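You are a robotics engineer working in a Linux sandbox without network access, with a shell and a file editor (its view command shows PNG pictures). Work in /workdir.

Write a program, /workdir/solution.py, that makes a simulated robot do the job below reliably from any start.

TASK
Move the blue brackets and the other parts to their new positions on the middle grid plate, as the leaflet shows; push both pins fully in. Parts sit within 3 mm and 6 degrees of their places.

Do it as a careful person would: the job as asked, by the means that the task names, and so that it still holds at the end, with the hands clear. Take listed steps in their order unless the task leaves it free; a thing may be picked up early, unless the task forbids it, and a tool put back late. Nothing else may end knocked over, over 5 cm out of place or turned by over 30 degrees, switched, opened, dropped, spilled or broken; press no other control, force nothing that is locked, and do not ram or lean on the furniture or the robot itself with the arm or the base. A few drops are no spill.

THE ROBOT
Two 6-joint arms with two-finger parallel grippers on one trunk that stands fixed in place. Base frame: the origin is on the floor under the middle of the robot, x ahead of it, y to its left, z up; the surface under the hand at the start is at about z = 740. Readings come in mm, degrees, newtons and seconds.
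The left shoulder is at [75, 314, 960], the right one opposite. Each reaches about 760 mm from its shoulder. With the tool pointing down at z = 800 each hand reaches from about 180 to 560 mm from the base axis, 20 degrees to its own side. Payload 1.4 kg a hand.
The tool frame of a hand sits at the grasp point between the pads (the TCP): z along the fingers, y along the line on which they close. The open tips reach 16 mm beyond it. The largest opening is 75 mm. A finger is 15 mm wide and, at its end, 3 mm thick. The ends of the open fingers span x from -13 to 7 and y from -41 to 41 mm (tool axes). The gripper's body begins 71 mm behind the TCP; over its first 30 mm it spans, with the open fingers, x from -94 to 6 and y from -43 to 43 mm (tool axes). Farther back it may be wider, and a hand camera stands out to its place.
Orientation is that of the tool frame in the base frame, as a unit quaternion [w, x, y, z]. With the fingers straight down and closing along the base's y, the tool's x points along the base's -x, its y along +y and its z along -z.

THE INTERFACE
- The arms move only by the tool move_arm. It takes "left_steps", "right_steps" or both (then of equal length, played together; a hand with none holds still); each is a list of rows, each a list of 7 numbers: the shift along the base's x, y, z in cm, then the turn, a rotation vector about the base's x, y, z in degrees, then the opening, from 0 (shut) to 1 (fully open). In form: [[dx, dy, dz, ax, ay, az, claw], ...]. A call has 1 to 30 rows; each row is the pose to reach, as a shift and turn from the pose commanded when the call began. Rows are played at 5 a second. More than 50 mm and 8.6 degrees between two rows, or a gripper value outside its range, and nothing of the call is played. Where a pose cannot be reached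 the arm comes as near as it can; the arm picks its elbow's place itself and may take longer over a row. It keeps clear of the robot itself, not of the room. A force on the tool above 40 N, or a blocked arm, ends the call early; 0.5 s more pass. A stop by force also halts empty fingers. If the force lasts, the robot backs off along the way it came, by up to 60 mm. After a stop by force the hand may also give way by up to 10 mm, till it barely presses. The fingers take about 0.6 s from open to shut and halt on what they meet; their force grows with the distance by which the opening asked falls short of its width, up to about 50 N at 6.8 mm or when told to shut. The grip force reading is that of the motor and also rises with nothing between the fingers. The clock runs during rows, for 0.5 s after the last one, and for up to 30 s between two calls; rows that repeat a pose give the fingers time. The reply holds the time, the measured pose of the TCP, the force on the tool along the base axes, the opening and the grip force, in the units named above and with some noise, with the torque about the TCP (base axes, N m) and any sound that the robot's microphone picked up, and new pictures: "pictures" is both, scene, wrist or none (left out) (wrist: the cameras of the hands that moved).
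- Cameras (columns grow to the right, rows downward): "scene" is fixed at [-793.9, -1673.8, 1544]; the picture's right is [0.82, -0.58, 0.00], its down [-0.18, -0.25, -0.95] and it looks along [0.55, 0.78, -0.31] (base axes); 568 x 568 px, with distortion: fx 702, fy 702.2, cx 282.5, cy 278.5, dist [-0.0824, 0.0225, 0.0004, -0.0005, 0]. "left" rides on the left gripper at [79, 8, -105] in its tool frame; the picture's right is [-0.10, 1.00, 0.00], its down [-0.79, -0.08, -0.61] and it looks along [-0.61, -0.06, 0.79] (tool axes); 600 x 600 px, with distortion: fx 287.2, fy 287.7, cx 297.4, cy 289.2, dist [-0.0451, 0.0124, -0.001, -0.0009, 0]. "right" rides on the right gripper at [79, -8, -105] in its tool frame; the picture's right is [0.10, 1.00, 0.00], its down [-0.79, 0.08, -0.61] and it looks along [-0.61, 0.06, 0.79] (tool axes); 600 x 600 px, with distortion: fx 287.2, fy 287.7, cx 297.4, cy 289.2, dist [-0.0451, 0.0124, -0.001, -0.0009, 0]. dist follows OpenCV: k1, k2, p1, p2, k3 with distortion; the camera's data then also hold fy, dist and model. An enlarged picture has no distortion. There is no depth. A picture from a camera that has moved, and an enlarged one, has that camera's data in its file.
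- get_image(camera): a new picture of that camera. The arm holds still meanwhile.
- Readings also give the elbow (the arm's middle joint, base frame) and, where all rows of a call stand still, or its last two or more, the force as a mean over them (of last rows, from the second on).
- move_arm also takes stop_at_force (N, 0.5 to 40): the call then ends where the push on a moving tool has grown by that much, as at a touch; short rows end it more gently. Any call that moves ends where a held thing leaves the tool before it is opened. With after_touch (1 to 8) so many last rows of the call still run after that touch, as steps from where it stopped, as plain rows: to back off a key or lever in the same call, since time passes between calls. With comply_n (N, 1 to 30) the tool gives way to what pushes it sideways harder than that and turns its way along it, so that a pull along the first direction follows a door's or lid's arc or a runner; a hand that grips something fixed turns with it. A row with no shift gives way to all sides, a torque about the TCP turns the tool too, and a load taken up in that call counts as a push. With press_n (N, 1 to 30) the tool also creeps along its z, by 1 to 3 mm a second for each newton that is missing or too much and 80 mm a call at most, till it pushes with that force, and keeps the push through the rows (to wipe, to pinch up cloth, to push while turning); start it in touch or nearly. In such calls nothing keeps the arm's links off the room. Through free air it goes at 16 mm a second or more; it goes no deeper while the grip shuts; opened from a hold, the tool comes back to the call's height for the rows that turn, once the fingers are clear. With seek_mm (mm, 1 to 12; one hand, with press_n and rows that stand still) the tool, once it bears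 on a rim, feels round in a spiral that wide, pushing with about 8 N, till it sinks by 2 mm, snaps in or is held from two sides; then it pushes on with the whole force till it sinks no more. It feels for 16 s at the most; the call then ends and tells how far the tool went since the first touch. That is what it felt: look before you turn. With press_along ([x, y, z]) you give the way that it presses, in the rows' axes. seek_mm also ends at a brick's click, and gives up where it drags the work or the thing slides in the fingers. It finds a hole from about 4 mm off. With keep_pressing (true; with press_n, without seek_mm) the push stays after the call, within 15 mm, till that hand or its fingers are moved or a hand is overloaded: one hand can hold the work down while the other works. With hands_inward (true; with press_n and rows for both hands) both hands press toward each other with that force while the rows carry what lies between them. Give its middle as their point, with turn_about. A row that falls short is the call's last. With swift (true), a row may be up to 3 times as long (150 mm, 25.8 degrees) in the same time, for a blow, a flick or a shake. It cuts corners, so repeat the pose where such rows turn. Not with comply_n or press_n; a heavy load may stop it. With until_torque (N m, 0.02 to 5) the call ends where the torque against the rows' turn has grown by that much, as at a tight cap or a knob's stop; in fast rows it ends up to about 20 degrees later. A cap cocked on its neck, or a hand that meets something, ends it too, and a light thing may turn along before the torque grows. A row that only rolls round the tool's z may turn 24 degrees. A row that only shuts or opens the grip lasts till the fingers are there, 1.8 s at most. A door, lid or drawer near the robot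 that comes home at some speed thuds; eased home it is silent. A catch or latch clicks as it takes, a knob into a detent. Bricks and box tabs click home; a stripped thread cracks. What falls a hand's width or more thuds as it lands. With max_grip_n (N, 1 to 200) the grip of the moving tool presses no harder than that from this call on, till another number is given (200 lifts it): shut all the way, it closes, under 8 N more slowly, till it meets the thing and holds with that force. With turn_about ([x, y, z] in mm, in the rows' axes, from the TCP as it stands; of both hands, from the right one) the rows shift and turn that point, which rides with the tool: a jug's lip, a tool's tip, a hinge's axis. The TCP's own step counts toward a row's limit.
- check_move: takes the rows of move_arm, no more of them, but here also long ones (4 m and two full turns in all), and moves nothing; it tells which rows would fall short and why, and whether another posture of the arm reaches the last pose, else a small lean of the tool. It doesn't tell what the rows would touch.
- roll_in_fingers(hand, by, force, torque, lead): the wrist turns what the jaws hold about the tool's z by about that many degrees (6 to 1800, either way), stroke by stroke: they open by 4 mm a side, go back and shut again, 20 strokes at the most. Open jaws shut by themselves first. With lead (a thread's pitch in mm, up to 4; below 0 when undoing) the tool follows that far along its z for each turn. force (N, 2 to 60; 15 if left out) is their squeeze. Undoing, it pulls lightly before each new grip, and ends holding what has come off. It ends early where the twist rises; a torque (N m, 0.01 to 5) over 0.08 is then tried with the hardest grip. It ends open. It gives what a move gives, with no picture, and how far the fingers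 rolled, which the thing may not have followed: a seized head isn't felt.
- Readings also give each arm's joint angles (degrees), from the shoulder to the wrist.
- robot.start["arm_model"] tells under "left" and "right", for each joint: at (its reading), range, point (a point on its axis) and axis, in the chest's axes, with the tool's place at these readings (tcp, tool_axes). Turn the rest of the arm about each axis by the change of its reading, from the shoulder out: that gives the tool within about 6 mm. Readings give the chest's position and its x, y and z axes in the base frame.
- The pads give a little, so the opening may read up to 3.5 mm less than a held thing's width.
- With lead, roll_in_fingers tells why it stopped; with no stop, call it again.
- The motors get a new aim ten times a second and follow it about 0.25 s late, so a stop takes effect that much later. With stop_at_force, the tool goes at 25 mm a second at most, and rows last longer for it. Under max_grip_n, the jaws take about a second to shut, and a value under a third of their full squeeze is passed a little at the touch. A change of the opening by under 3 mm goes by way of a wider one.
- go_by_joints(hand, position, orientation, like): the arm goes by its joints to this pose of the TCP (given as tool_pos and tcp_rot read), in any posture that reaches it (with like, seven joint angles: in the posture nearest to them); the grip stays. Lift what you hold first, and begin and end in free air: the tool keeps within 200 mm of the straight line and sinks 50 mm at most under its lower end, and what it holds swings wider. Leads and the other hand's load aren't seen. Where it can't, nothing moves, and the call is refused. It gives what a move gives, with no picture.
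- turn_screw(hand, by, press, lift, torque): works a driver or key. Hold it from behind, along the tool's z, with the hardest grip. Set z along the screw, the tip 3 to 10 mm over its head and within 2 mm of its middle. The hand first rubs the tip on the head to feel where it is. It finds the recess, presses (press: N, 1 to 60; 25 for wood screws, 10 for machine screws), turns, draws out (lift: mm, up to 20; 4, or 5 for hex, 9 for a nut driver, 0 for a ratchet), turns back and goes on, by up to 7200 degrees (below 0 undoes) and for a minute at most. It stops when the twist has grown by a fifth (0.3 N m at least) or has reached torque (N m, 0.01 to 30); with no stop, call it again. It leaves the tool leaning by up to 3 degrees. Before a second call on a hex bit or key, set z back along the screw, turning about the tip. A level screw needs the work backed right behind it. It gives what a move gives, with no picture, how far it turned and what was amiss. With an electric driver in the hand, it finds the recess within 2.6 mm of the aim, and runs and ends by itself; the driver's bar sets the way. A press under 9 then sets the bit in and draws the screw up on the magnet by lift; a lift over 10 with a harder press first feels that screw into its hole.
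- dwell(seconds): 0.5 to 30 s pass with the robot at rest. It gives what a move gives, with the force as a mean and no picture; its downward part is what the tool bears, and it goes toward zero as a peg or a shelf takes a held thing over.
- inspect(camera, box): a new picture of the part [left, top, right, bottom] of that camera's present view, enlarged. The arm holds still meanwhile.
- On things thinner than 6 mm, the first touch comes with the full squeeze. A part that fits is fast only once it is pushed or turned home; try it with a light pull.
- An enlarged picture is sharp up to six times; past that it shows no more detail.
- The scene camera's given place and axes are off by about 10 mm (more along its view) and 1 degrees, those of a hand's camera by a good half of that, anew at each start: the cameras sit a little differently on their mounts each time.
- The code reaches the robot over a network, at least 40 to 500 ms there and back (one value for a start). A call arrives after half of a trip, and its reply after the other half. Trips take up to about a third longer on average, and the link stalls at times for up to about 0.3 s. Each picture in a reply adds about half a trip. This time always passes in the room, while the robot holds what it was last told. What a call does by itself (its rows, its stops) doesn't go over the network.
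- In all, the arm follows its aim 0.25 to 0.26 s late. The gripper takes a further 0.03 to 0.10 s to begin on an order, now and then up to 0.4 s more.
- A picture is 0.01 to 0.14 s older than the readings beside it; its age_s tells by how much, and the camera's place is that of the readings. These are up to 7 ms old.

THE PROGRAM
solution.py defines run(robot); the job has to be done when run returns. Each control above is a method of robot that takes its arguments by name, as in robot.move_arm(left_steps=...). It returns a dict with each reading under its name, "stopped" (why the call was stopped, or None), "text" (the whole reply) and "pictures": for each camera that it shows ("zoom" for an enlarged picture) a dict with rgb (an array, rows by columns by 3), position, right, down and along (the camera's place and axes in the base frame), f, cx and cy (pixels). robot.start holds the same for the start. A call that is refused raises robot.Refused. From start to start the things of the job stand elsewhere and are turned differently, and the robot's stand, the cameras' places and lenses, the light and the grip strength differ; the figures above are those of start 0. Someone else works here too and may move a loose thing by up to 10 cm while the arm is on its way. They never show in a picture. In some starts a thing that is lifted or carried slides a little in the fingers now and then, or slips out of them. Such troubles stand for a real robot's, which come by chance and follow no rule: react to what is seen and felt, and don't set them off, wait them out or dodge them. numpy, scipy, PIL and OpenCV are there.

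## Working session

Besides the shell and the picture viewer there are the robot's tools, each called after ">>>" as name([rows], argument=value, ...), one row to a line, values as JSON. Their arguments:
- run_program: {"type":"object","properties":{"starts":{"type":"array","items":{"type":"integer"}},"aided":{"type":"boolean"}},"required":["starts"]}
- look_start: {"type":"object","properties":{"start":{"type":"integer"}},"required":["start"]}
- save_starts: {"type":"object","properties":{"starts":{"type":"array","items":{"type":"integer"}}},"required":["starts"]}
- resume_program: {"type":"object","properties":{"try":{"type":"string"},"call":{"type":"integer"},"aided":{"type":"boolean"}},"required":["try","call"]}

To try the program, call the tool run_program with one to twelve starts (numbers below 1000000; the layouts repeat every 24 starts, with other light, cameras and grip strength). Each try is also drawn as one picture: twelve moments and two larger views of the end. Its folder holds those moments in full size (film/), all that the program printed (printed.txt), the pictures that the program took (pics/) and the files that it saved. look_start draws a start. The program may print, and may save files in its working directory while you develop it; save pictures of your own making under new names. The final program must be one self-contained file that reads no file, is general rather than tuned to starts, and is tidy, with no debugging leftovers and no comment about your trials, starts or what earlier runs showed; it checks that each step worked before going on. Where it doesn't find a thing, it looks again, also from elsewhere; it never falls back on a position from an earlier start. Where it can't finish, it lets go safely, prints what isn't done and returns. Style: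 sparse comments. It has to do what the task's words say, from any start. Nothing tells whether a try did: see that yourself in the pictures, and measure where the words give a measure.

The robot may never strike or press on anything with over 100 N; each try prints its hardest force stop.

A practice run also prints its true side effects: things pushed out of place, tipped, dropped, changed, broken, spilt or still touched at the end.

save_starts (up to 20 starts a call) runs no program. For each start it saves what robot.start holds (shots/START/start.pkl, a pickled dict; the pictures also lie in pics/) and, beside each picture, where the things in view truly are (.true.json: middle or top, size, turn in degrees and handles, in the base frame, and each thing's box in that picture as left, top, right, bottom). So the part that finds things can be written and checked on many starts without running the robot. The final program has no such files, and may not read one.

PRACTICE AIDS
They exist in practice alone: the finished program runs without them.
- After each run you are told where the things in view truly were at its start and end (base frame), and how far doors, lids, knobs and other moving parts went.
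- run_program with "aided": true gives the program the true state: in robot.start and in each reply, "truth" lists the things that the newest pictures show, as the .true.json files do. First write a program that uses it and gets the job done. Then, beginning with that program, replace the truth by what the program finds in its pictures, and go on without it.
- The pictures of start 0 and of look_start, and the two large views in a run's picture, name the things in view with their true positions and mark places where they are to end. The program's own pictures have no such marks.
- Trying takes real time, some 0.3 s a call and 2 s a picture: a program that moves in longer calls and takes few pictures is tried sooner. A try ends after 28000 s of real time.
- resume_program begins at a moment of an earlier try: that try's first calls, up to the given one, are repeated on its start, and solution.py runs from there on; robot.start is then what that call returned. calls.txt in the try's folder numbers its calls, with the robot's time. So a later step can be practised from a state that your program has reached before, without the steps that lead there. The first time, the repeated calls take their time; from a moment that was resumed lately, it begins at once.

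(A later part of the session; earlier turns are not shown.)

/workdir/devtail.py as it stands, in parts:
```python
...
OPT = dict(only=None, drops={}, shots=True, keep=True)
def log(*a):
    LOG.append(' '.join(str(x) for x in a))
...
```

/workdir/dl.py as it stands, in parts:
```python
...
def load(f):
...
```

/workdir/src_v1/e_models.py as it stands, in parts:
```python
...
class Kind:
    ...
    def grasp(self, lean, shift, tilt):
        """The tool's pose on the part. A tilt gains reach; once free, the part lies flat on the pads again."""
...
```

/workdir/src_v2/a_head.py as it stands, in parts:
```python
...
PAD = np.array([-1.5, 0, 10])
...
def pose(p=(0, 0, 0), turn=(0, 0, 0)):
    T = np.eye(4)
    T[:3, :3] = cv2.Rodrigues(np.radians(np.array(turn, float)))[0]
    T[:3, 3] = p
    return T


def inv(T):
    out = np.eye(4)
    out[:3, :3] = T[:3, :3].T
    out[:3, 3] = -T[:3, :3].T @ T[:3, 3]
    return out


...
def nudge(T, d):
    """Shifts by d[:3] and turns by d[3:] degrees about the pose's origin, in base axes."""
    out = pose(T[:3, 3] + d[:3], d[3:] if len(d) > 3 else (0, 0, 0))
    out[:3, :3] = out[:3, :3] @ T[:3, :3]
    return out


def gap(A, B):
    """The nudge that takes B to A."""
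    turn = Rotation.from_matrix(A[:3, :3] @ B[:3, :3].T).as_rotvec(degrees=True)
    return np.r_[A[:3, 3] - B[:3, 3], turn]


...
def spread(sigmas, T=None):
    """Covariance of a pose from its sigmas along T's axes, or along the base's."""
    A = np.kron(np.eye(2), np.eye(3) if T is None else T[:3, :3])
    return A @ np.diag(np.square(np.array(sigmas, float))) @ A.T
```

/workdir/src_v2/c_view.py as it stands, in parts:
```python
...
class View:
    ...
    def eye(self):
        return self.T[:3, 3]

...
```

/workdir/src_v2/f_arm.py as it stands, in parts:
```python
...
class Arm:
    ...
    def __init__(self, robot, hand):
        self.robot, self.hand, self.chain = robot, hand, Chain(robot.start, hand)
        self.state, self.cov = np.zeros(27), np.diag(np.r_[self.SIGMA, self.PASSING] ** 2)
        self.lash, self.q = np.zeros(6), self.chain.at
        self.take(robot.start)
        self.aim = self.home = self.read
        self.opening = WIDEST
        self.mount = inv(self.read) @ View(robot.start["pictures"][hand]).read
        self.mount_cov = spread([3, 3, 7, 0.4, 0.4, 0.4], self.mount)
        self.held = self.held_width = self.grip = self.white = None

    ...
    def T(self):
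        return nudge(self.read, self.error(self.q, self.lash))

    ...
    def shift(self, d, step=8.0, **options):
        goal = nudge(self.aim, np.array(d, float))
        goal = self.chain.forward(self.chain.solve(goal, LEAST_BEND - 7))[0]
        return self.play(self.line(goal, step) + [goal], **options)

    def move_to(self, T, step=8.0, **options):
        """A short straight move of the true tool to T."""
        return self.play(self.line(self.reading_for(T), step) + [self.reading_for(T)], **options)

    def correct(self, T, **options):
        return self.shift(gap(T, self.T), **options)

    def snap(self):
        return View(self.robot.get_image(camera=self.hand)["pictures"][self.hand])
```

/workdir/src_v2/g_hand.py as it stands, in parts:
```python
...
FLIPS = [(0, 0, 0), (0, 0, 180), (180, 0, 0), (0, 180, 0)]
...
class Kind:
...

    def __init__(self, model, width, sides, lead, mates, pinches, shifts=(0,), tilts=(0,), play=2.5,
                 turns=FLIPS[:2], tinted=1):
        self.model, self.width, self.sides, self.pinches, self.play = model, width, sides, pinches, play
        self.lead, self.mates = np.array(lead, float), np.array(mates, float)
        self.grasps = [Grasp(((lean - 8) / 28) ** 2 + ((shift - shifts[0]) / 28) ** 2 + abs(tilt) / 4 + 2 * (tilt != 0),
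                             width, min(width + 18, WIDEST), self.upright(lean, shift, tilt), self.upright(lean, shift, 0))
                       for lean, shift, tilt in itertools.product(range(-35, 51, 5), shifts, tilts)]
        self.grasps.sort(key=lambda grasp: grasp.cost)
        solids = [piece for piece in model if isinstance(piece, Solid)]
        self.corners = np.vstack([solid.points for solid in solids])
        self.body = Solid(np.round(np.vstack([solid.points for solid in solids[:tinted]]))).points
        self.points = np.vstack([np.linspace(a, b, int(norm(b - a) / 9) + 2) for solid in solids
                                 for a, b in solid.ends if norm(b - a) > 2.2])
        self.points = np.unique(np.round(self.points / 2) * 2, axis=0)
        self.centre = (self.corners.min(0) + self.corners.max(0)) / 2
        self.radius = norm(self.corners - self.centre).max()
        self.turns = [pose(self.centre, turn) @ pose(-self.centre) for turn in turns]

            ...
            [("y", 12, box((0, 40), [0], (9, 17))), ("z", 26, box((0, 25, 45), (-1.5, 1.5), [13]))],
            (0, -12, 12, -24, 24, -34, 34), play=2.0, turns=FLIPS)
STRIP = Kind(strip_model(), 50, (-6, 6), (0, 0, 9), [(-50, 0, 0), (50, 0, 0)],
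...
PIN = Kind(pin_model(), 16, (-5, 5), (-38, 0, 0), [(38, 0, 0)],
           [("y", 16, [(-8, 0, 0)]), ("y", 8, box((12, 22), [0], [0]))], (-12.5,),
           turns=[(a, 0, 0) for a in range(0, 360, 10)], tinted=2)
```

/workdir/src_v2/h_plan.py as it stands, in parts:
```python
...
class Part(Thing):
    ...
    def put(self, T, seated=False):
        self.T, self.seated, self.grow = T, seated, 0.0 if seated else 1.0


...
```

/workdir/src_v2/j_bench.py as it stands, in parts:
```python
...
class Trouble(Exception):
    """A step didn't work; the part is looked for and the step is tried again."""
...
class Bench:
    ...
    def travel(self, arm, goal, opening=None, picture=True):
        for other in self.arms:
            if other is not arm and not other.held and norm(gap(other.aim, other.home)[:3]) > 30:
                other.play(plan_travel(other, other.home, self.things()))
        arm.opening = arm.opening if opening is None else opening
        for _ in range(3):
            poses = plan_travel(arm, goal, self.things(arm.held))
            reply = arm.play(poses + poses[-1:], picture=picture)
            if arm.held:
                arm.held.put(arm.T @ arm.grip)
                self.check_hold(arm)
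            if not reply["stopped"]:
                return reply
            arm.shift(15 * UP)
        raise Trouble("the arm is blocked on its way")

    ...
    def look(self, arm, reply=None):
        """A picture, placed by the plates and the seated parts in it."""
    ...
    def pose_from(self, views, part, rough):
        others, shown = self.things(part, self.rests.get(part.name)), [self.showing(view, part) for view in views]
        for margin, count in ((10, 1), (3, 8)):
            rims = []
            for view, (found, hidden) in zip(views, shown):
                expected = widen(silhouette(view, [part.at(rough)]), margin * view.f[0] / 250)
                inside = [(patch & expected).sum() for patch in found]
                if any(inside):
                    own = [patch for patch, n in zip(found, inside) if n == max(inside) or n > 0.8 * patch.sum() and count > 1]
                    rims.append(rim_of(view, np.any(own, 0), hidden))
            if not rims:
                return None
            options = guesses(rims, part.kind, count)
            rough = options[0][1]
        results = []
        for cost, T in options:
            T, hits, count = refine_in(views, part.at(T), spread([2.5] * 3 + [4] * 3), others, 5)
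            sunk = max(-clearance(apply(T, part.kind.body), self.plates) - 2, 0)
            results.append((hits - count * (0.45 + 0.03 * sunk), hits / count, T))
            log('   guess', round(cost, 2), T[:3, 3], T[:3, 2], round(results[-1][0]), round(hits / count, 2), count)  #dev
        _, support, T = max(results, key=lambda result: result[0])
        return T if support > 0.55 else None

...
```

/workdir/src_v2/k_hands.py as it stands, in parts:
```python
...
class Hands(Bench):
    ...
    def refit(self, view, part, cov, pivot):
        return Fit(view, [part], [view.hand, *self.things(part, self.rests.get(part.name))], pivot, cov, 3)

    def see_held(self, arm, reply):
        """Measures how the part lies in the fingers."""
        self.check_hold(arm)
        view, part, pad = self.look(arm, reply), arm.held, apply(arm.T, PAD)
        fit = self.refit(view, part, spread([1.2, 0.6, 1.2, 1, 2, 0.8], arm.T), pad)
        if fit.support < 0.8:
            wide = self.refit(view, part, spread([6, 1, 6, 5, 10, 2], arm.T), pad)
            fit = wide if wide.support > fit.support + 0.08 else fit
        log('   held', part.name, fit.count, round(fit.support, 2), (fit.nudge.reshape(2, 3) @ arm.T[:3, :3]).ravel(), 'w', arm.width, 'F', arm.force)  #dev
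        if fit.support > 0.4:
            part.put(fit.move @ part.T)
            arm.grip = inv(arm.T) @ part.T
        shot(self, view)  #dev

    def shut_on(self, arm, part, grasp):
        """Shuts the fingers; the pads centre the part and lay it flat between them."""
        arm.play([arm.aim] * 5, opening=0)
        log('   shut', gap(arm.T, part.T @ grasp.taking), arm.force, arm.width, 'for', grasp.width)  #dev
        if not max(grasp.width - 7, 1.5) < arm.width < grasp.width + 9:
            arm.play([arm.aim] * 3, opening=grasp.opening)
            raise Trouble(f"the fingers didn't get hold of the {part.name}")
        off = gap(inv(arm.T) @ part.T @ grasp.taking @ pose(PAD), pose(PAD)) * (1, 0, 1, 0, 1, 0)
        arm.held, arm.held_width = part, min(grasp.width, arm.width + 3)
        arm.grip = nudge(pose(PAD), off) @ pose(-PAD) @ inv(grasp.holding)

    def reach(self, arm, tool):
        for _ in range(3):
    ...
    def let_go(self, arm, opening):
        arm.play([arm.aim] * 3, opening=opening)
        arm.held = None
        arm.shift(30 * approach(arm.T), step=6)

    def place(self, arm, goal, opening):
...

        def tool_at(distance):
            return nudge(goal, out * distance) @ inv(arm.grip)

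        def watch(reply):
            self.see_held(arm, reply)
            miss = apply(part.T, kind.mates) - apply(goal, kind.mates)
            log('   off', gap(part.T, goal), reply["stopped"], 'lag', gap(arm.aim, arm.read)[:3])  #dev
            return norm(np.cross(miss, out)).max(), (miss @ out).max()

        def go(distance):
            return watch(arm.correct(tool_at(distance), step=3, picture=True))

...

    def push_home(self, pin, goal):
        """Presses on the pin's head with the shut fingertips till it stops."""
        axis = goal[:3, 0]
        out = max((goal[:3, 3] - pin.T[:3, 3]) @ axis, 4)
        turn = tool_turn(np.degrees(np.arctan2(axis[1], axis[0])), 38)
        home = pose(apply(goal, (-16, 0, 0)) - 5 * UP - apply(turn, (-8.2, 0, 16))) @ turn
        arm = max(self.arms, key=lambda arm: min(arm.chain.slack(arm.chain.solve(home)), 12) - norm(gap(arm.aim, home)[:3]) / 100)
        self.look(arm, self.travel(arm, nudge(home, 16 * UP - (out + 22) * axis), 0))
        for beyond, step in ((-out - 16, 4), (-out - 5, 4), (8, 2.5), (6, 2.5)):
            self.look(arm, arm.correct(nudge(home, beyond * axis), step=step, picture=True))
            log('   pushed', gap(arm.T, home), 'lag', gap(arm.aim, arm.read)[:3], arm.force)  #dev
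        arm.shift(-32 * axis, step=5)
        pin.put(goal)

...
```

>>> run_program(starts=[13], aided=true)

```text
start 13: the program ran to its end; ended at 446 s after 176 calls; force stops 0; side effects: none; picture: runs/015_start13/film.png
truly, at the start (base frame, mm): fork bracket middle [485.0, 270.0, 774.0], turned -90.0 degrees; fork bracket middle [510.0, -165.0, 774.0], turned 0.0 degrees; fork bracket middle [610.0, 345.0, 774.0], turned 0.0 degrees; riser middle [635.0, -240.0, 765.0], turned -90.0 degrees; riser middle [610.0, 245.0, 765.0], turned 0.0 degrees; rest pillar middle [485.0, -265.0, 768.0], turned -90.0 degrees; rest pillar middle [535.0, -265.0, 768.0], turned -90.0 degrees; test strip middle [607.0, 446.0, 755.0], turned 25.0 degrees; drilled link middle [573.0, -357.0, 753.0], turned 11.0 degrees; clevis pin middle [388.0, 352.0, 764.0], turned -96.0 degrees; clevis pin middle [384.0, 304.0, 764.0], turned -96.0 degrees; pin cradle middle [387.0, 328.0, 751.0], turned -96.0 degrees
truly, at the end (base frame, mm): fork bracket middle [485.0, 270.0, 774.0], turned -90.0 degrees; fork bracket middle [510.0, -165.0, 774.0], turned 0.0 degrees; fork bracket middle [610.0, 345.0, 774.0], turned 0.0 degrees; riser middle [635.0, -240.0, 765.0], turned -90.0 degrees; riser middle [610.0, 245.0, 765.0], turned 0.0 degrees; rest pillar middle [485.0, -265.0, 768.0], turned -90.0 degrees; rest pillar middle [535.0, -265.0, 768.0], turned -90.0 degrees; test strip middle [607.0, 446.0, 755.0], turned 25.0 degrees; drilled link middle [573.0, -357.0, 753.0], turned 11.0 degrees; clevis pin middle [388.0, 352.0, 764.0], turned -96.0 degrees; clevis pin middle [384.0, 304.0, 764.0], turned -96.0 degrees; leaflet middle [799.0, -86.0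, 873.0], turned -89.0 degrees; pin cradle middle [387.0, 328.0, 751.0], turned -96.0 degrees
[ 25.7  64.2  41.4  50.9  50.4 -55.8]
lin3 std [0.77 0.48 1.58 0.13 0.23 0.14] diff [1.19 0.78 2.23] q [0.04 0.22 0.4  0.32 0.08 0.19]
lin1 std [0.85 0.5  1.69 0.11 0.25 0.12] diff [1.35 0.79 2.4 ] q [0.05 0.23 0.42 0.31 0.07 0.18]
ease6 std [0.83 0.55 1.62 0.13 0.25 0.11] diff [1.19 0.71 2.4 ] q [0.05 0.21 0.36 0.3  0.09 0.16]
ease12 std [0.76 0.52 1.3  0.13 0.23 0.13] diff [1.12 0.82 1.94] q [0.05 0.19 0.35 0.36 0.07 0.19]
hold6 std [0.81 0.54 1.53 0.11 0.24 0.11] diff [1.13 0.78 2.5 ] q [0.05 0.25 0.42 0.28 0.06 0.18]
dither std [0.8  0.47 1.25 0.1  0.18 0.12] diff [1.36 0.74 1.98] q [0.03 0.26 0.62 0.43 0.08 0.15]
force std [0.72 0.47 1.65 0.14 0.26 0.13] diff [1.06 0.73 2.4 ] q [0.04 0.28 0.5  0.38 0.08 0.17]
```

```bash
cd /workdir && python3 - <<'E'
import pickle,numpy as np
np.set_printoptions(precision=2,suppress=True,linewidth=170)
o=pickle.load(open('runs/015_start13/lag.pkl','rb'))
for j in (7,8,9,2): print(j,np.corrcoef([d[1:,j] for d in o.values()])[0])
D=np.vstack([o[k][1:] for k in('lin3','lin1','ease6','ease12','hold6')])
for j in range(6):
    X=np.c_[np.ones(len(D)),np.sign(D[:,12+j]),np.roll(D[:,6+j],1)];c=np.linalg.lstsq(X,D[:,6+j],rcond=None)[0];print(j,c,(D[:,6+j]-X@c).std().round(2),D[:,6+j].std().round(2))
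X=np.c_[np.ones(len(D)),np.sign(D[:,12:16])]
for j in range(3):
    c=np.linalg.lstsq(X,D[:,j],rcond=None)[0];print('xyz'[j],c,(D[:,j]-X@c).std().round(2),D[:,j].std().round(2))
print(np.c_[o['lin1'][:14,7:10],o['ease12'][:14,7:10],o['hold6'][:14,7:10],o['lin1'][:14,13:16]])
E
```

```text
7 [1.   0.43 0.46 0.53 0.37 0.09 0.35]
8 [ 1.   -0.05  0.13  0.43 -0.25 -0.13  0.14]
9 [ 1.    0.23  0.47  0.68  0.3  -0.04  0.56]
2 [ 1.    0.81  0.73  0.69  0.7  -0.18  0.81]
0 [-0.04  0.02  0.15] 0.05 0.05
1 [-0.27  0.07  0.12] 0.21 0.23
2 [0.51 0.02 0.09] 0.4 0.4
3 [-0.36  0.2  -0.04] 0.26 0.31
4 [-0.1  -0.03  0.4 ] 0.09 0.1
5 [ 0.1   0.01 -0.01] 0.18 0.18
x [-0.27 -0.15 -0.21  0.13 -0.34] 0.58 0.8
y [-0.17  0.07 -0.12  0.12 -0.07] 0.52 0.59
z [ 0.49 -0.27 -0.92  0.36  0.28] 1.14 1.57
[[-0.21  0.39  0.08 -0.01 -0.01  0.41 -0.39  0.93 -0.45  0.18 -6.65  5.81]
 [-0.7   1.21 -0.91 -0.46  0.36 -0.52 -0.54  0.73 -0.63 -0.32  2.57 -1.66]
 [-0.19 -0.08 -0.16 -0.57  0.81 -0.6  -0.2  -0.09 -0.1  -0.55  1.58 -0.78]
 [-0.16  0.74 -0.57 -0.18  0.62 -0.54  0.06  0.16 -0.33  1.26 -1.29 -0.31]
 [-0.53  0.93 -0.77 -0.44  0.56 -0.64 -0.41  0.56 -0.49 -0.25  2.82 -2.11]
 [-0.13 -0.02  0.37 -0.19  0.27  0.15 -0.15  0.59 -0.07 -0.01 -5.72  4.98]
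 [-0.5   0.5  -0.4  -0.7   1.32 -0.9  -0.55  0.7  -0.61 -0.37  2.77 -1.93]
 [-0.68  0.85 -0.53 -0.49  0.74 -0.44 -0.57  0.83 -0.6  -0.13  0.48 -0.27]
 [-0.33  0.21 -0.33 -0.47  0.94 -0.84 -0.45  0.69 -0.73 -0.51  3.01 -2.41]
 [ 0.05 -0.28 -0.05 -0.18  0.29 -0.54  0.07 -0.03 -0.18 -0.06  1.66 -1.73]
 [-0.66  1.58 -0.67 -0.38  0.77 -0.27  0.06 -0.6   0.42  1.37 -9.07  7.26]
 [-0.35  0.94 -0.9  -0.47  1.2  -0.9   0.09  0.03 -0.31 -0.31  2.5  -1.92]
 [-0.05  0.59 -0.31 -0.18  0.54 -0.03 -0.04  0.39  0.01  0.61 -1.2   0.23]
 [-0.37  0.47 -0.5  -0.34  0.27 -0.26 -0.44  0.54 -0.51 -0.84  4.4  -2.85]]
```

```bash
cd /workdir && python3 - <<'E'
p='/workdir/src/f_arm.py';s=open(p).read()
a=s.index('    def move_to');b=s.index('    def snap')
s=s[:a]+'''    def correct(self, T, pressing=(0, 0, 0), **options):
        """Moves the true tool to T, allowing for its mean lag, except for what comes of pressing that way."""
        lag, way = gap(self.aim, self.read), np.r_[pressing, 0, 0, 0]
        self.lag += 0.5 * (lag - self.lag - way * (way @ (lag - self.lag)))
        return self.shift(gap(T, self.T) + self.lag - lag, **options)

'''+s[b:]
s=s.replace("self.lash, self.q = np.zeros(6), self.chain.at","self.lash, self.lag, self.q = np.zeros(6), np.zeros(6), self.chain.at")
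open(p,'w').write(s)

p='/workdir/src/j_bench.py';s=open(p).read()
s=s.replace('''            if not reply["stopped"]:
                return reply''','''            if not reply["stopped"]:
                arm.lag = 0.35 * gap(arm.aim, arm.read)
                return reply''')
s=s.replace("return T if support > 0.55 else None","return T if support > 0.7 else None")
open(p,'w').write(s)

p='/workdir/src/k_hands.py';s=open(p).read()
a=s.index('        def go(distance):');b=s.index('    def push_home')
s=s[:a]+'''        def go(distance, pressing=(0, 0, 0)):
            return watch(arm.correct(tool_at(distance), pressing, step=3, picture=True))

        watch(self.travel(arm, tool_at(clear + 14)))
        for _ in range(4):
            for _ in range(4):
                aside, height = go(clear + 3)
                if aside < 2 and height < clear + 7:
                    break
            for k, depth in enumerate(kind.feed):
                aside, height = go(depth, out * (k > 0))
                if height < kind.down and aside < kind.play or height - depth > 11:
                    break
            if height < kind.down + 2.5 and aside < kind.play + 0.6:
                break
            log('   again', aside, height)  #dev
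            arm.shift(out * (clear + 4 - depth), step=4)
        else:
            raise Trouble(f"the {part.name} won't go into its seat")
        if height - depth > 5:
            arm.shift(out * (height - depth - 3))
        self.let_go(arm, opening)
        part.put(nudge(goal, out * max(height, 0)) if kind is PIN else goal)

'''+s[b:]
s=s.replace('''        def tool_at(distance):
            return nudge(goal, out * distance) @ inv(arm.grip)

''','''        def tool_at(distance):
            return nudge(goal, out * distance) @ inv(arm.grip)

''')
s=s.replace('''        for beyond, step in ((-out - 16, 4), (-out - 5, 4), (8, 2.5), (6, 2.5)):
            self.look(arm, arm.correct(nudge(home, beyond * axis), step=step, picture=True))''','''        for beyond in (-out - 16, -out - 5, 7, 15):
            self.look(arm, arm.correct(nudge(home, beyond * axis), axis * (beyond > 7), step=3, picture=True))''')
s=s.replace('''        fit = self.refit(view, part, spread([1.2, 0.6, 1.2, 1, 2, 0.8], arm.T), pad)
        if fit.support < 0.8:
            wide = self.refit(view, part, spread([6, 1, 6, 5, 10, 2], arm.T), pad)
            fit = wide if wide.support > fit.support + 0.08 else fit
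''','''        axes = np.kron(np.eye(2), arm.T[:3, :3])
        fit = self.refit(view, part, axes @ arm.grip_cov @ axes.T + spread([0.4, 0.3, 0.4, 0.4, 0.6, 0.3], arm.T), pad)
        if fit.support < 0.85:
            wide = self.refit(view, part, spread([6, 1, 6, 5, 10, 2], arm.T), pad)
            fit = wide if wide.support > fit.support + 0.08 else fit
''')
s=s.replace('''            arm.grip = inv(arm.T) @ part.T
        shot''','''            arm.grip, arm.grip_cov = inv(arm.T) @ part.T, axes.T @ fit.cov @ axes
        shot''')
s=s.replace('''        arm.grip = nudge(pose(PAD), off) @ pose(-PAD) @ inv(grasp.holding)
''','''        arm.grip = nudge(pose(PAD), off) @ pose(-PAD) @ inv(grasp.holding)
        arm.grip_cov = spread([1.3, 0.6, 1.3, 1.2, 2, 0.8])
''')
open(p,'w').write(s)
p='/workdir/src/f_arm.py';s=open(p).read()
s=s.replace("self.held = self.held_width = self.grip = self.white = None","self.held = self.held_width = self.grip = self.grip_cov = self.white = None")
open(p,'w').write(s)

p='/workdir/src/g_hand.py';s=open(p).read()
s=s.replace('''tilts=(0,), play=2.5,
                 turns=FLIPS[:2], tinted=1):
        self.model, self.width, self.sides, self.pinches, self.play = model, width, sides, pinches, play
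''','''tilts=(0,), turns=FLIPS[:2],
                 tinted=1, feed=(6, -2, -7, -12), down=0.9, play=2.5):
        self.model, self.width, self.sides, self.pinches = model, width, sides, pinches
        self.feed, self.down, self.play = feed, down, play
''')
s=s.replace("play=2.0, turns=FLIPS)","turns=FLIPS, feed=(23, 14, 7, 2.5, 2.5, 2.5, 2.5), down=4, play=1.6)")
s=s.replace("for a in range(0, 360, 10)], tinted=2)","for a in range(0, 360, 10)], tinted=2, feed=(34, 26, 17, 8, 0, -7), down=4)")
open(p,'w').write(s)
E
cat > opt.py <<'E'
OPT.update(only=['yellow riser', 'red riser', 'first bracket', 'second bracket'], drops={'yellow riser': 1, 'first bracket': 1})
E
python3 build.py opt.py
```

```text
1732 lines
```

>>> run_program(starts=[15,16], aided=true)

```text
start 15: the program ran to its end; ended at 213 s after 62 calls; force stops 0; side effects: none; picture: runs/016_start15/film.png
truly, at the start (base frame, mm): fork bracket middle [485.0, 270.0, 774.0], turned -90.0 degrees; fork bracket middle [510.0, -165.0, 774.0], turned 0.0 degrees; fork bracket middle [610.0, 345.0, 774.0], turned 0.0 degrees; riser middle [635.0, -240.0, 765.0], turned -90.0 degrees; riser middle [610.0, 245.0, 765.0], turned 0.0 degrees; rest pillar middle [485.0, -265.0, 768.0], turned -90.0 degrees; rest pillar middle [535.0, -265.0, 768.0], turned -90.0 degrees; test strip middle [676.0, 441.0, 755.0], turned -10.0 degrees; drilled link middle [495.0, -353.0, 753.0], turned -16.0 degrees; clevis pin middle [510.0, 484.0, 764.0], turned -100.0 degrees; clevis pin middle [502.0, 437.0, 764.0], turned -100.0 degrees; pin cradle middle [508.0, 460.0, 751.0], turned -100.0 degrees
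truly, at the end (base frame, mm): fork bracket middle [485.0, 270.0, 774.0], turned -90.0 degrees; fork bracket middle [510.0, -165.0, 774.0], turned 0.0 degrees; fork bracket middle [610.0, 345.0, 774.0], turned 0.0 degrees; riser middle [635.0, -240.0, 765.0], turned -90.0 degrees; riser middle [610.0, 245.0, 765.0], turned 0.0 degrees; rest pillar middle [485.0, -265.0, 768.0], turned -90.0 degrees; rest pillar middle [535.0, -265.0, 768.0], turned -90.0 degrees; test strip middle [676.0, 441.0, 755.0], turned -10.0 degrees; drilled link middle [495.0, -353.0, 753.0], turned -16.0 degrees; clevis pin middle [510.0, 484.0, 764.0], turned -100.0 degrees; clevis pin middle [502.0, 437.0, 764.0], turned -100.0 degrees; pin cradle middle [508.0, 460.0, 751.0], turned -100.0 degrees
Stopped: the strip is nowhere to be seen. Not done: yellow riser, red riser, first bracket, second bracket, link, first pin, second pin, third bracket, first pillar, second pillar, strip.

start 16: the program ran to its end; ended at 626 s after 250 calls; force stops 1, the hardest at 42 N; side effects: none; picture: runs/016_start16/film.png
truly, at the start (base frame, mm): fork bracket middle [485.0, 270.0, 774.0], turned -90.0 degrees; fork bracket middle [510.0, -165.0, 774.0], turned 0.0 degrees; fork bracket middle [610.0, 345.0, 774.0], turned 0.0 degrees; riser middle [635.0, -240.0, 765.0], turned -90.0 degrees; riser middle [610.0, 245.0, 765.0], turned 0.0 degrees; rest pillar middle [485.0, -265.0, 768.0], turned -90.0 degrees; rest pillar middle [535.0, -265.0, 768.0], turned -90.0 degrees; test strip middle [637.0, 423.0, 755.0], turned -6.0 degrees; drilled link middle [507.0, -363.0, 753.0], turned -24.0 degrees; clevis pin middle [432.0, 493.0, 764.0], turned -64.0 degrees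; clevis pin middle [453.0, 450.0, 764.0], turned -64.0 degrees; pin cradle middle [444.0, 472.0, 751.0], turned -64.0 degrees
truly, at the end (base frame, mm): fork bracket middle [545.0, 140.0, 794.0], turned -90.0 degrees; fork bracket middle [545.0, -10.0, 794.0], turned -90.0 degrees; fork bracket middle [610.0, 345.0, 774.0], turned 0.0 degrees; riser middle [545.0, 140.0, 765.0], turned -90.0 degrees; riser middle [545.0, -10.0, 765.0], turned -90.0 degrees; rest pillar middle [485.0, -265.0, 768.0], turned -90.0 degrees; rest pillar middle [535.0, -265.0, 768.0], turned -90.0 degrees; test strip middle [637.0, 423.0, 755.0], turned -6.0 degrees; drilled link middle [507.0, -363.0, 753.0], turned -24.0 degrees; clevis pin middle [432.0, 493.0, 764.0], turned -64.0 degrees; clevis pin middle [453.0, 450.0, 764.0], turned -64.0 degrees; pin cradle middle [444.0, 472.0, 751.0], turned -64.0 degrees
the yellow riser slipped out of the fingers; looking for it again.
the second bracket slipped out of the fingers; looking for it again.
the second bracket slipped out of the fingers; looking for it again.
the second bracket won't go into its seat; looking for it again.
the fingers didn't get hold of the second bracket; looking for it again.
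All parts are in place and both pins are home.
```

```bash
cd /workdir && cat > lg.sh <<'E'
#!/bin/bash
# lg.sh run [pattern to drop]
grep -v "${2:-   look\|   held\|   off\|guess\|^cal\|^seated\|views\]\|^plate\|at grasp\|pushed}" runs/$1/log.txt | sed 's/  */ /g' | cut -c1-${3:-210}
E
chmod +x lg.sh; grep -A40 "sightings strip" runs/016_start15/log.txt | grep -v "   look" | sed 's/  */ /g' | cut -c1-200 | head -22; echo ======; ./lg.sh 016_start16 | tail -n +9
```

```text
sightings strip [(0.15, array([714. , 446.8, 741.9])), (0.38, array([710.3, 449.8, 744.5])), (0.51, array([710.8, 438.6, 743.4])), (0.61, array([ 445. , -178.8, 804. ]))]
 [kept 10 views]
sightings strip [(0.19, array([712.8, 446.5, 742.9])), (0.31, array([712.7, 438.1, 742.3])), (0.43, array([706.9, 447. , 746.5])), (0.52, array([515.4, 458.5, 787.1]))]
 [kept 11 views]
sightings strip [(0.14, array([713.1, 436.1, 742.2])), (0.47, array([483. , 429.4, 777. ])), (0.48, array([667.5, 344.7, 782.6])), (0.54, array([ 457.4, -226.6, 801.5]))]
 [kept 12 study]
 guess 2.09 [549.7 437.8 716.7] [0.1 1. 0.1] -1402 0.49 537
 guess 2.32 [541.7 474. 716.5] [-0. 0.8 0.6] -1017 0.6 491
 guess 2.33 [551.7 405.4 720.7] [-0.4 -0.9 0.3] -1101 0.44 475
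 guess 2.55 [553.5 440.3 727.1] [-0.1 1. -0. ] -1191 0.51 543
 guess 2.92 [554.3 452. 728.5] [-0.1 -1. -0.2] -1197 0.46 541
 guess 2.92 [552.5 415.1 731.1] [-0. -0.6 0.8] -757 0.4 494
 guess 2.95 [542.4 471.6 734.5] [ 0.2 -0.9 -0.4] -893 0.56 481
 guess 2.95 [532.9 480.8 727.7] [ 0.5 -0.5 -0.7] -868 0.41 450
 [kept 13 views]
sightings strip [(0.48, array([657.8, 393.6, 809.2])), (0.51, array([693.5, 423.9, 774.6])), (0.51, array([666.3, 377. , 786.8])), (0.52, array([ 282.9, -524.6, 817.5]))]
 [kept 14 views]
sightings strip [(0.37, array([708.6, 438.8, 743.7])), (0.47, array([697.5, 427. , 772.1])), (0.51, array([ 489.4, -291.9, 776.9])), (0.52, array([629.8, 212.8, 783.2]))]
 [kept 15 study]
 guess 1.26 [ 483.2 -235.1 811.6] [-0.4 0.8 -0.4] -227 0.23 496
 guess 1.26 [ 463.7 -236.5 811.3] [-0.1 -0.8 0.6] -118 0.27 646
 guess 1.36 [ 456.6 -237.8 810.6] [-0. -0.8 0.6] -148 0.21 612
======
yellow riser -> yellow riser left c1.9 w28 at[-12. 0. 13.8] from [609.9 238.3 760. ] z[ 0.7 0. -0.7] tilt0 to [550.5 -18.2 760. ] call 34
 there 160 0.99 [ 0. -0.1 0.1 0. 0. -0. ] [shot 5]
 shut [ 0.2 -0.3 0.6 0.1 0. 0.1] [-3. 0.6 1.9] 27.7 for 28
 !! call 40 TEST DROP at [592.6, 241.2, 819.6] w 0.0
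TROUBLE the yellow riser slipped out of the fingers 40
sightings yellow riser []
sightings yellow riser [(0.06, array([598.7, 241.3, 778.5])), (0.11, array([596.4, 241.1, 775.3])), (29.56, array([425. , 148.3, 771.6]))]
 [kept 16 study]
yellow riser -> yellow riser left c1.7 w28 at[ 0. 0. 13.8] from [597.8 239.1 770.8] z[ 0.7 0. -0.7] tilt-0 to [550.5 -18.2 760. ] call 49
 there 178 0.98 [-0.2 -0.3 -0.6 0.1 0.1 -0. ] [shot 8]
 shut [ 0.9 0.3 0.3 -0.3 -0.3 0.1] [ 0.1 -0.3 2.1] 27.6 for 28
 confirm yellow riser 297 1.0 [ 0.1 0. 0.4 -0. -0.4 0. ]
 [kept 17 confirm] [shot 14]
red riser -> red riser right c6.3 w28 at[ 0. 1. 15.9] from [ 645.3 -246.6 760. ] z[ 0.3 0.3 -0.9] tilt-17 to [450.5 -20.3 760. ] call 62
 there 188 0.91 [ 0. 0. 0. 0.2 0. -0. ] [shot 15]
 shut [-1.2 0.2 1.9 0.2 0.3 -0.5] [-2.6 -0.5 6.5] 29.2 for 28
 confirm red riser 298 1.0 [ 0.1 0.4 0.5 -0. -0.3 0. ]
 [kept 18 confirm] [shot 22]
red riser -> red riser left c0.2 w28 at[ 0. 0. 12.9] from [450.5 -20.3 760. ] z[ 0. -0.3 -0.9] tilt0 to [547.3 131.8 760. ] call 79
 there 177 0.95 [ 0. -0.2 -0.1 -0.3 -0. -0. ] [shot 23]
 shut [-0.2 -1.3 1.2 -0.1 0.1 -0.2] [-0.8 1. 1.4] 27.8 for 28
 confirm red riser 297 1.0 [ 0.2 0.3 0.2 0.1 -0.2 0.1]
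 [kept 19 confirm] [shot 29]
second bracket -> first bracket right c1.7 w28 at[ 0. 0. 15.8] from [ 518.8 -174.2 760. ] z[ 0.7 0. -0.7] tilt0 to [550.5 -18.2 780. ] call 94
 there 240 0.98 [-0.1 0.1 0.1 -0. 0.1 -0. ] [shot 30]
 shut [-0.5 0.3 0. -0.1 0. -0.5] [1.1 1.2 0.7] 27.8 for 28
 !! call 101 TEST DROP at [535.2, -110.4, 841.0] w 0.0
TROUBLE the second bracket slipped out of the fingers 101
sightings second bracket []
sightings second bracket [(0.02, array([ 521.3, -126.7, 759.1])), (0.04, array([ 520. , -134.6, 766.2])), (62.28, array([749.1, -9.5, 751.7])), (74.82, array([ 752.8, -226. , 771.2]))]
 [kept 21 study]
second bracket -> first bracket right c3.4 w29 at[ 0. -6.9 24.1] from [ 524.1 -127.4 753.6] z[ 0. -0.2 -1. ] tilt-0 to [550.5 -18.2 780. ] call 110
 there 274 0.96 [-0.1 -0.1 -0.3 0.1 -0.4 0.3] [shot 33]
 shut [-0.8 -0.6 0.9 -0.1 0.3 -0.5] [1.6 1.4 5.1] 28.7 for 29
 !! call 116 stopped in row 10 (right hand): the held thing left the tool; the commanded pose is now the measured one | 
TROUBLE the second bracket slipped out of the fingers 116
sightings second bracket []
sightings second bracket [(0.04, array([482.9, 82. , 776.1])), (0.35, array([483.2, 80.2, 779.2])), (47.44, array([ 788.9, -125.8, 765.2])), (76.71, array([751.4, -12.1, 751.5]))]
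 [kept 23 study]
second bracket -> first bracket right c8.4 w70 at[ 0. -6. 4.5] from [484.4 82.6 774.5] z[-0.1 0.6 -0.8] tilt14 to [550.5 -18.2 780. ] call 126
 there 223 0.91 [-0.4 -0.1 -0.4 0.1 -0.3 -0. ] [shot 36]
 shut [-1.3 2.8 3.3 1.2 0.8 -0. ] [-4. -2.6 3. ] 71.4 for 70
 !! call 134 stopped in row 18 (right hand): the force on the tool passed its limit at 42 N (the readings are from after the stop); the commanded pose is now the m | 
 !! call 135 None | right hand out of reach, approached as far as the arm can: row 1 (row 1: joint 4, 6 at its end (1 is at the shoulder); short by 8.0 mm and 0.0 degrees)
 !! call 136 None | right hand out of reach, approached as far as the arm can: row 1 (row 1: joint 4, 6 at its end (1 is at the shoulder); short by 25.0 mm and 5.0 degrees)
 !! call 137 None | right hand out of reach, approached as far as the arm can: row 1 (row 1: joint 4, 6 at its end (1 is at the shoulder); short by 3.0 mm and 2.0 degrees)
 !! call 138 None | right hand out of reach, approached as far as the arm can: row 1 (row 1: joint 4, 6 at its end (1 is at the shoulder); short by 3.0 mm and 2.0 degrees)
 !! call 139 None | right hand out of reach, approached as far as the arm can: row 1 (row 1: joint 4, 6 at its end (1 is at the shoulder); short by 3.0 mm and 2.0 degrees)
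 !! call 140 None | right hand out of reach, approached as far as the arm can: row 2 (row 2: joint 4, 6 at its end (1 is at the shoulder); short by 6.0 mm and 4.0 degrees)
 !! call 141 None | right hand out of reach, approached as far as the arm can: row 2 (row 2: joint 4, 6 at its end (1 is at the shoulder); short by 6.0 mm and 4.0 degrees)
 !! call 142 None | right hand out of reach, approached as far as the arm can: row 1 (row 1: joint 4, 6 at its end (1 is at the shoulder); short by 3.0 mm and 2.0 degrees)
 !! call 143 None | right hand out of reach, approached as far as the arm can: row 2 (row 2: joint 4, 6 at its end (1 is at the shoulder); short by 6.0 mm and 4.0 degrees)
 !! call 144 None | right hand out of reach, approached as far as the arm can: row 2 (row 2: joint 4, 6 at its end (1 is at the shoulder); short by 6.0 mm and 4.0 degrees)
 again 168.51266364097384 -7.6421324043793675
 !! call 145 None | right hand out of reach, approached as far as the arm can: row 1 (row 1: joint 4, 6 at its end (1 is at the shoulder); short by 4.0 mm and 0.0 degrees)
 !! call 146 None | right hand out of reach, approached as far as the arm can: row 2 (row 2: joint 4, 6 at its end (1 is at the shoulder); short by 5.0 mm and 4.0 degrees)
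 !! call 147 None | right hand out of reach, approached as far as the arm can: row 2 (row 2: joint 4, 6 at its end (1 is at the shoulder); short by 6.0 mm and 4.0 degrees)
 !! call 148 None | right hand out of reach, approached as far as the arm can: row 1 (row 1: joint 4, 6 at its end (1 is at the shoulder); short by 3.0 mm and 2.0 degrees)
 !! call 149 None | right hand out of reach, approached as far as the arm can: row 2 (row 2: joint 4, 6 at its end (1 is at the shoulder); short by 6.0 mm and 4.0 degrees)
 !! call 150 None | right hand out of reach, approached as far as the arm can: row 2 (row 2: joint 4, 6 at its end (1 is at the shoulder); short by 6.0 mm and 4.0 degrees)
 !! call 151 None | right hand out of reach, approached as far as the arm can: row 2 (row 2: joint 4, 6 at its end (1 is at the shoulder); short by 6.0 mm and 4.0 degrees)
 !! call 152 None | right hand out of reach, approached as far as the arm can: row 2 (row 2: joint 4, 6 at its end (1 is at the shoulder); short by 6.0 mm and 4.0 degrees)
 !! call 153 None | right hand out of reach, approached as far as the arm can: row 2 (row 2: joint 4, 6 at its end (1 is at the shoulder); short by 6.0 mm and 4.0 degrees)
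 again 168.5429338725481 -7.680871130824471
 !! call 154 None | right hand out of reach, approached as far as the arm can: row 1 (row 1: joint 4, 6 at its end (1 is at the shoulder); short by 4.0 mm and 0.0 degrees)
 !! call 155 None | right hand out of reach, approached as far as the arm can: row 2 (row 2: joint 4, 6 at its end (1 is at the shoulder); short by 6.0 mm and 4.0 degrees)
 !! call 156 None | right hand out of reach, approached as far as the arm can: row 1 (row 1: joint 4, 6 at its end (1 is at the shoulder); short by 3.0 mm and 2.0 degrees)
 !! call 157 None | right hand out of reach, approached as far as the arm can: row 2 (row 2: joint 4, 6 at its end (1 is at the shoulder); short by 5.0 mm and 4.0 degrees)
 !! call 158 None | right hand out of reach, approached as far as the arm can: row 2 (row 2: joint 4, 6 at its end (1 is at the shoulder); short by 6.0 mm and 4.0 degrees)
 !! call 159 None | right hand out of reach, approached as far as the arm can: row 1 (row 1: joint 4, 6 at its end (1 is at the shoulder); short by 3.0 mm and 2.0 degrees)
 !! call 160 None | right hand out of reach, approached as far as the arm can: row 2 (row 2: joint 4, 6 at its end (1 is at the shoulder); short by 6.0 mm and 4.0 degrees)
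 !! call 161 None | right hand out of reach, approached as far as the arm can: row 2 (row 2: joint 4, 6 at its end (1 is at the shoulder); short by 5.0 mm and 4.0 degrees)
 !! call 162 None | right hand out of reach, approached as far as the arm can: row 1 (row 1: joint 4, 6 at its end (1 is at the shoulder); short by 3.0 mm and 2.0 degrees)
 again 168.60027552612496 -7.722692332352267
 !! call 163 None | right hand out of reach, approached as far as the arm can: row 1 (row 1: joint 4, 6 at its end (1 is at the shoulder); short by 4.0 mm and 0.0 degrees)
 !! call 164 None | right hand out of reach, approached as far as the arm can: row 1 (row 1: joint 4, 6 at its end (1 is at the shoulder); short by 3.0 mm and 2.0 degrees)
 !! call 165 None | right hand out of reach, approached as far as the arm can: row 1 (row 1: joint 4, 6 at its end (1 is at the shoulder); short by 3.0 mm and 2.0 degrees)
 !! call 166 None | right hand out of reach, approached as far as the arm can: row 2 (row 2: joint 4, 6 at its end (1 is at the shoulder); short by 6.0 mm and 4.0 degrees)
 !! call 167 None | right hand out of reach, approached as far as the arm can: row 2 (row 2: joint 4, 6 at its end (1 is at the shoulder); short by 6.0 mm and 4.0 degrees)
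 !! call 168 None | right hand out of reach, approached as far as the arm can: row 2 (row 2: joint 4, 6 at its end (1 is at the shoulder); short by 6.0 mm and 4.0 degrees)
 !! call 169 None | right hand out of reach, approached as far as the arm can: row 1 (row 1: joint 4, 6 at its end (1 is at the shoulder); short by 3.0 mm and 2.0 degrees)
 !! call 170 None | right hand out of reach, approached as far as the arm can: row 2 (row 2: joint 4, 6 at its end (1 is at the shoulder); short by 6.0 mm and 4.0 degrees)
 !! call 171 None | right hand out of reach, approached as far as the arm can: row 2 (row 2: joint 4, 6 at its end (1 is at the shoulder); short by 6.0 mm and 4.0 degrees)
 again 168.6246203076453 -7.793498401169245
 !! call 172 None | right hand out of reach, approached as far as the arm can: row 1 (row 1: joint 4, 6 at its end (1 is at the shoulder); short by 4.0 mm and 0.0 degrees)
TROUBLE the second bracket won't go into its seat 172
 !! call 173 None | right hand out of reach, approached as far as the arm can: row 1 (row 1: joint 4, 6 at its end (1 is at the shoulder); short by 22.0 mm and 5.0 degrees)
 !! call 174 None | right hand out of reach, approached as far as the arm can: row 2 (row 2: joint 4, 6 at its end (1 is at the shoulder); short by 6.0 mm and 4.0 degrees)
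 !! call 176 None | right hand out of reach, approached as far as the arm can: row 1 (row 1: joint 4, 6 at its end (1 is at the shoulder); short by 5.0 mm and 0.0 degrees)
 !! call 177 None | right hand out of reach, approached as far as the arm can: row 1 (row 1: joint 4, 6 at its end (1 is at the shoulder); short by 6.0 mm and 0.0 degrees)
sightings second bracket []
 !! call 178 None | right hand out of reach, approached as far as the arm can: row 1 (row 1: joint 4, 6 at its end (1 is at the shoulder); short by 24.0 mm and 6.0 degrees)
 !! call 180 None | right hand out of reach, approached as far as the arm can: row 1 (row 1: joint 4, 6 at its end (1 is at the shoulder); short by 24.0 mm and 6.0 degrees)
sightings second bracket []
 !! call 181 None | right hand out of reach, approached as far as the arm can: row 1 (row 1: joint 4, 6 at its end (1 is at the shoulder); short by 24.0 mm and 6.0 degrees)
 !! call 183 None | right hand out of reach, approached as far as the arm can: row 1 (row 1: joint 4, 6 at its end (1 is at the shoulder); short by 24.0 mm and 6.0 degrees)
 !! call 185 None | right hand out of reach, approached as far as the arm can: row 1 (row 1: joint 4, 6 at its end (1 is at the shoulder); short by 24.0 mm and 6.0 degrees)
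 !! call 187 None | right hand out of reach, approached as far as the arm can: row 1 (row 1: joint 4, 6 at its end (1 is at the shoulder); short by 24.0 mm and 6.0 degrees)
sightings second bracket [(0.18, array([373.2, -69.6, 759.3])), (293.87, array([ 751.5, -221.7, 774.4])), (373.5, array([738.1, -16.7, 775.5]))]
 !! call 190 None | right hand out of reach, approached as far as the arm can: row 1 (row 1: joint 4, 6 at its end (1 is at the shoulder); short by 24.0 mm and 6.0 degrees)
 !! call 193 None | right hand out of reach, approached as far as the arm can: row 1 (row 1: joint 4, 6 at its end (1 is at the shoulder); short by 24.0 mm and 6.0 degrees)
 !! call 195 None | right hand out of reach, approached as far as the arm can: row 1 (row 1: joint 4, 6 at its end (1 is at the shoulder); short by 24.0 mm and 6.0 degrees)
 [kept 26 study]
second bracket -> first bracket right c3.4 w29 at[ 0. -6.9 24.1] from [373.2 -76.8 749.2] z[-0. 0. -1.] tilt0 to [550.5 -18.2 780. ] call 197
 !! call 198 None | right hand out of reach, approached as far as the arm can: row 1 (row 1: joint 4, 6 at its end (1 is at the shoulder); short by 26.0 mm and 6.0 degrees)
 there 137 0.91 [ 0.7 -0.4 0.5 -0.7 -0.5 -0.5] [shot 72]
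 shut [ 2.3 1.1 -0.1 0.1 -0.4 -0.2] [1.5 0.7 3.4] 0.0 for 29
TROUBLE the fingers didn't get hold of the second bracket 204
sightings second bracket []
sightings second bracket [(0.04, array([327.7, -42.9, 751.1])), (0.07, array([326.3, -43.7, 751. ]))]
 [kept 28 study]
second bracket -> first bracket right c3.4 w29 at[-0. 6.9 24.1] from [327.3 -44. 750.3] z[-0. 0. -1.] tilt0 to [550.5 -18.2 780. ] call 214
 there 288 0.88 [-0.2 -0.1 -0. -0.2 0.4 0.1] [shot 74]
 shut [ 1.3 -0.4 -0.7 -0.1 0.1 0.1] [0.6 2.5 3.5] 29.2 for 29
 again 4.800184508851807 9.117235841810725
 confirm second bracket 431 0.96 [ 0.1 -0.2 0.4 -0.2 0.2 -0.2]
 [kept 29 confirm] [shot 84]
first bracket -> second bracket left c0.2 w28 at[ 0. 0. 13.6] from [484.4 260.8 760. ] z[ 0. -0.1 -1. ] tilt0 to [547.3 131.8 780. ] call 234
 there 206 0.92 [-0. -0. -0. -0.1 -0. 0.2] [shot 85]
 shut [-0.2 -0.8 0.7 -0.1 0.1 -0.2] [ 1.9 -0.1 2.5] 27.7 for 28
 confirm first bracket 434 0.97 [0.3 0.3 0.3 0.1 0.2 0.2]
 [kept 30 confirm] [shot 91]
```

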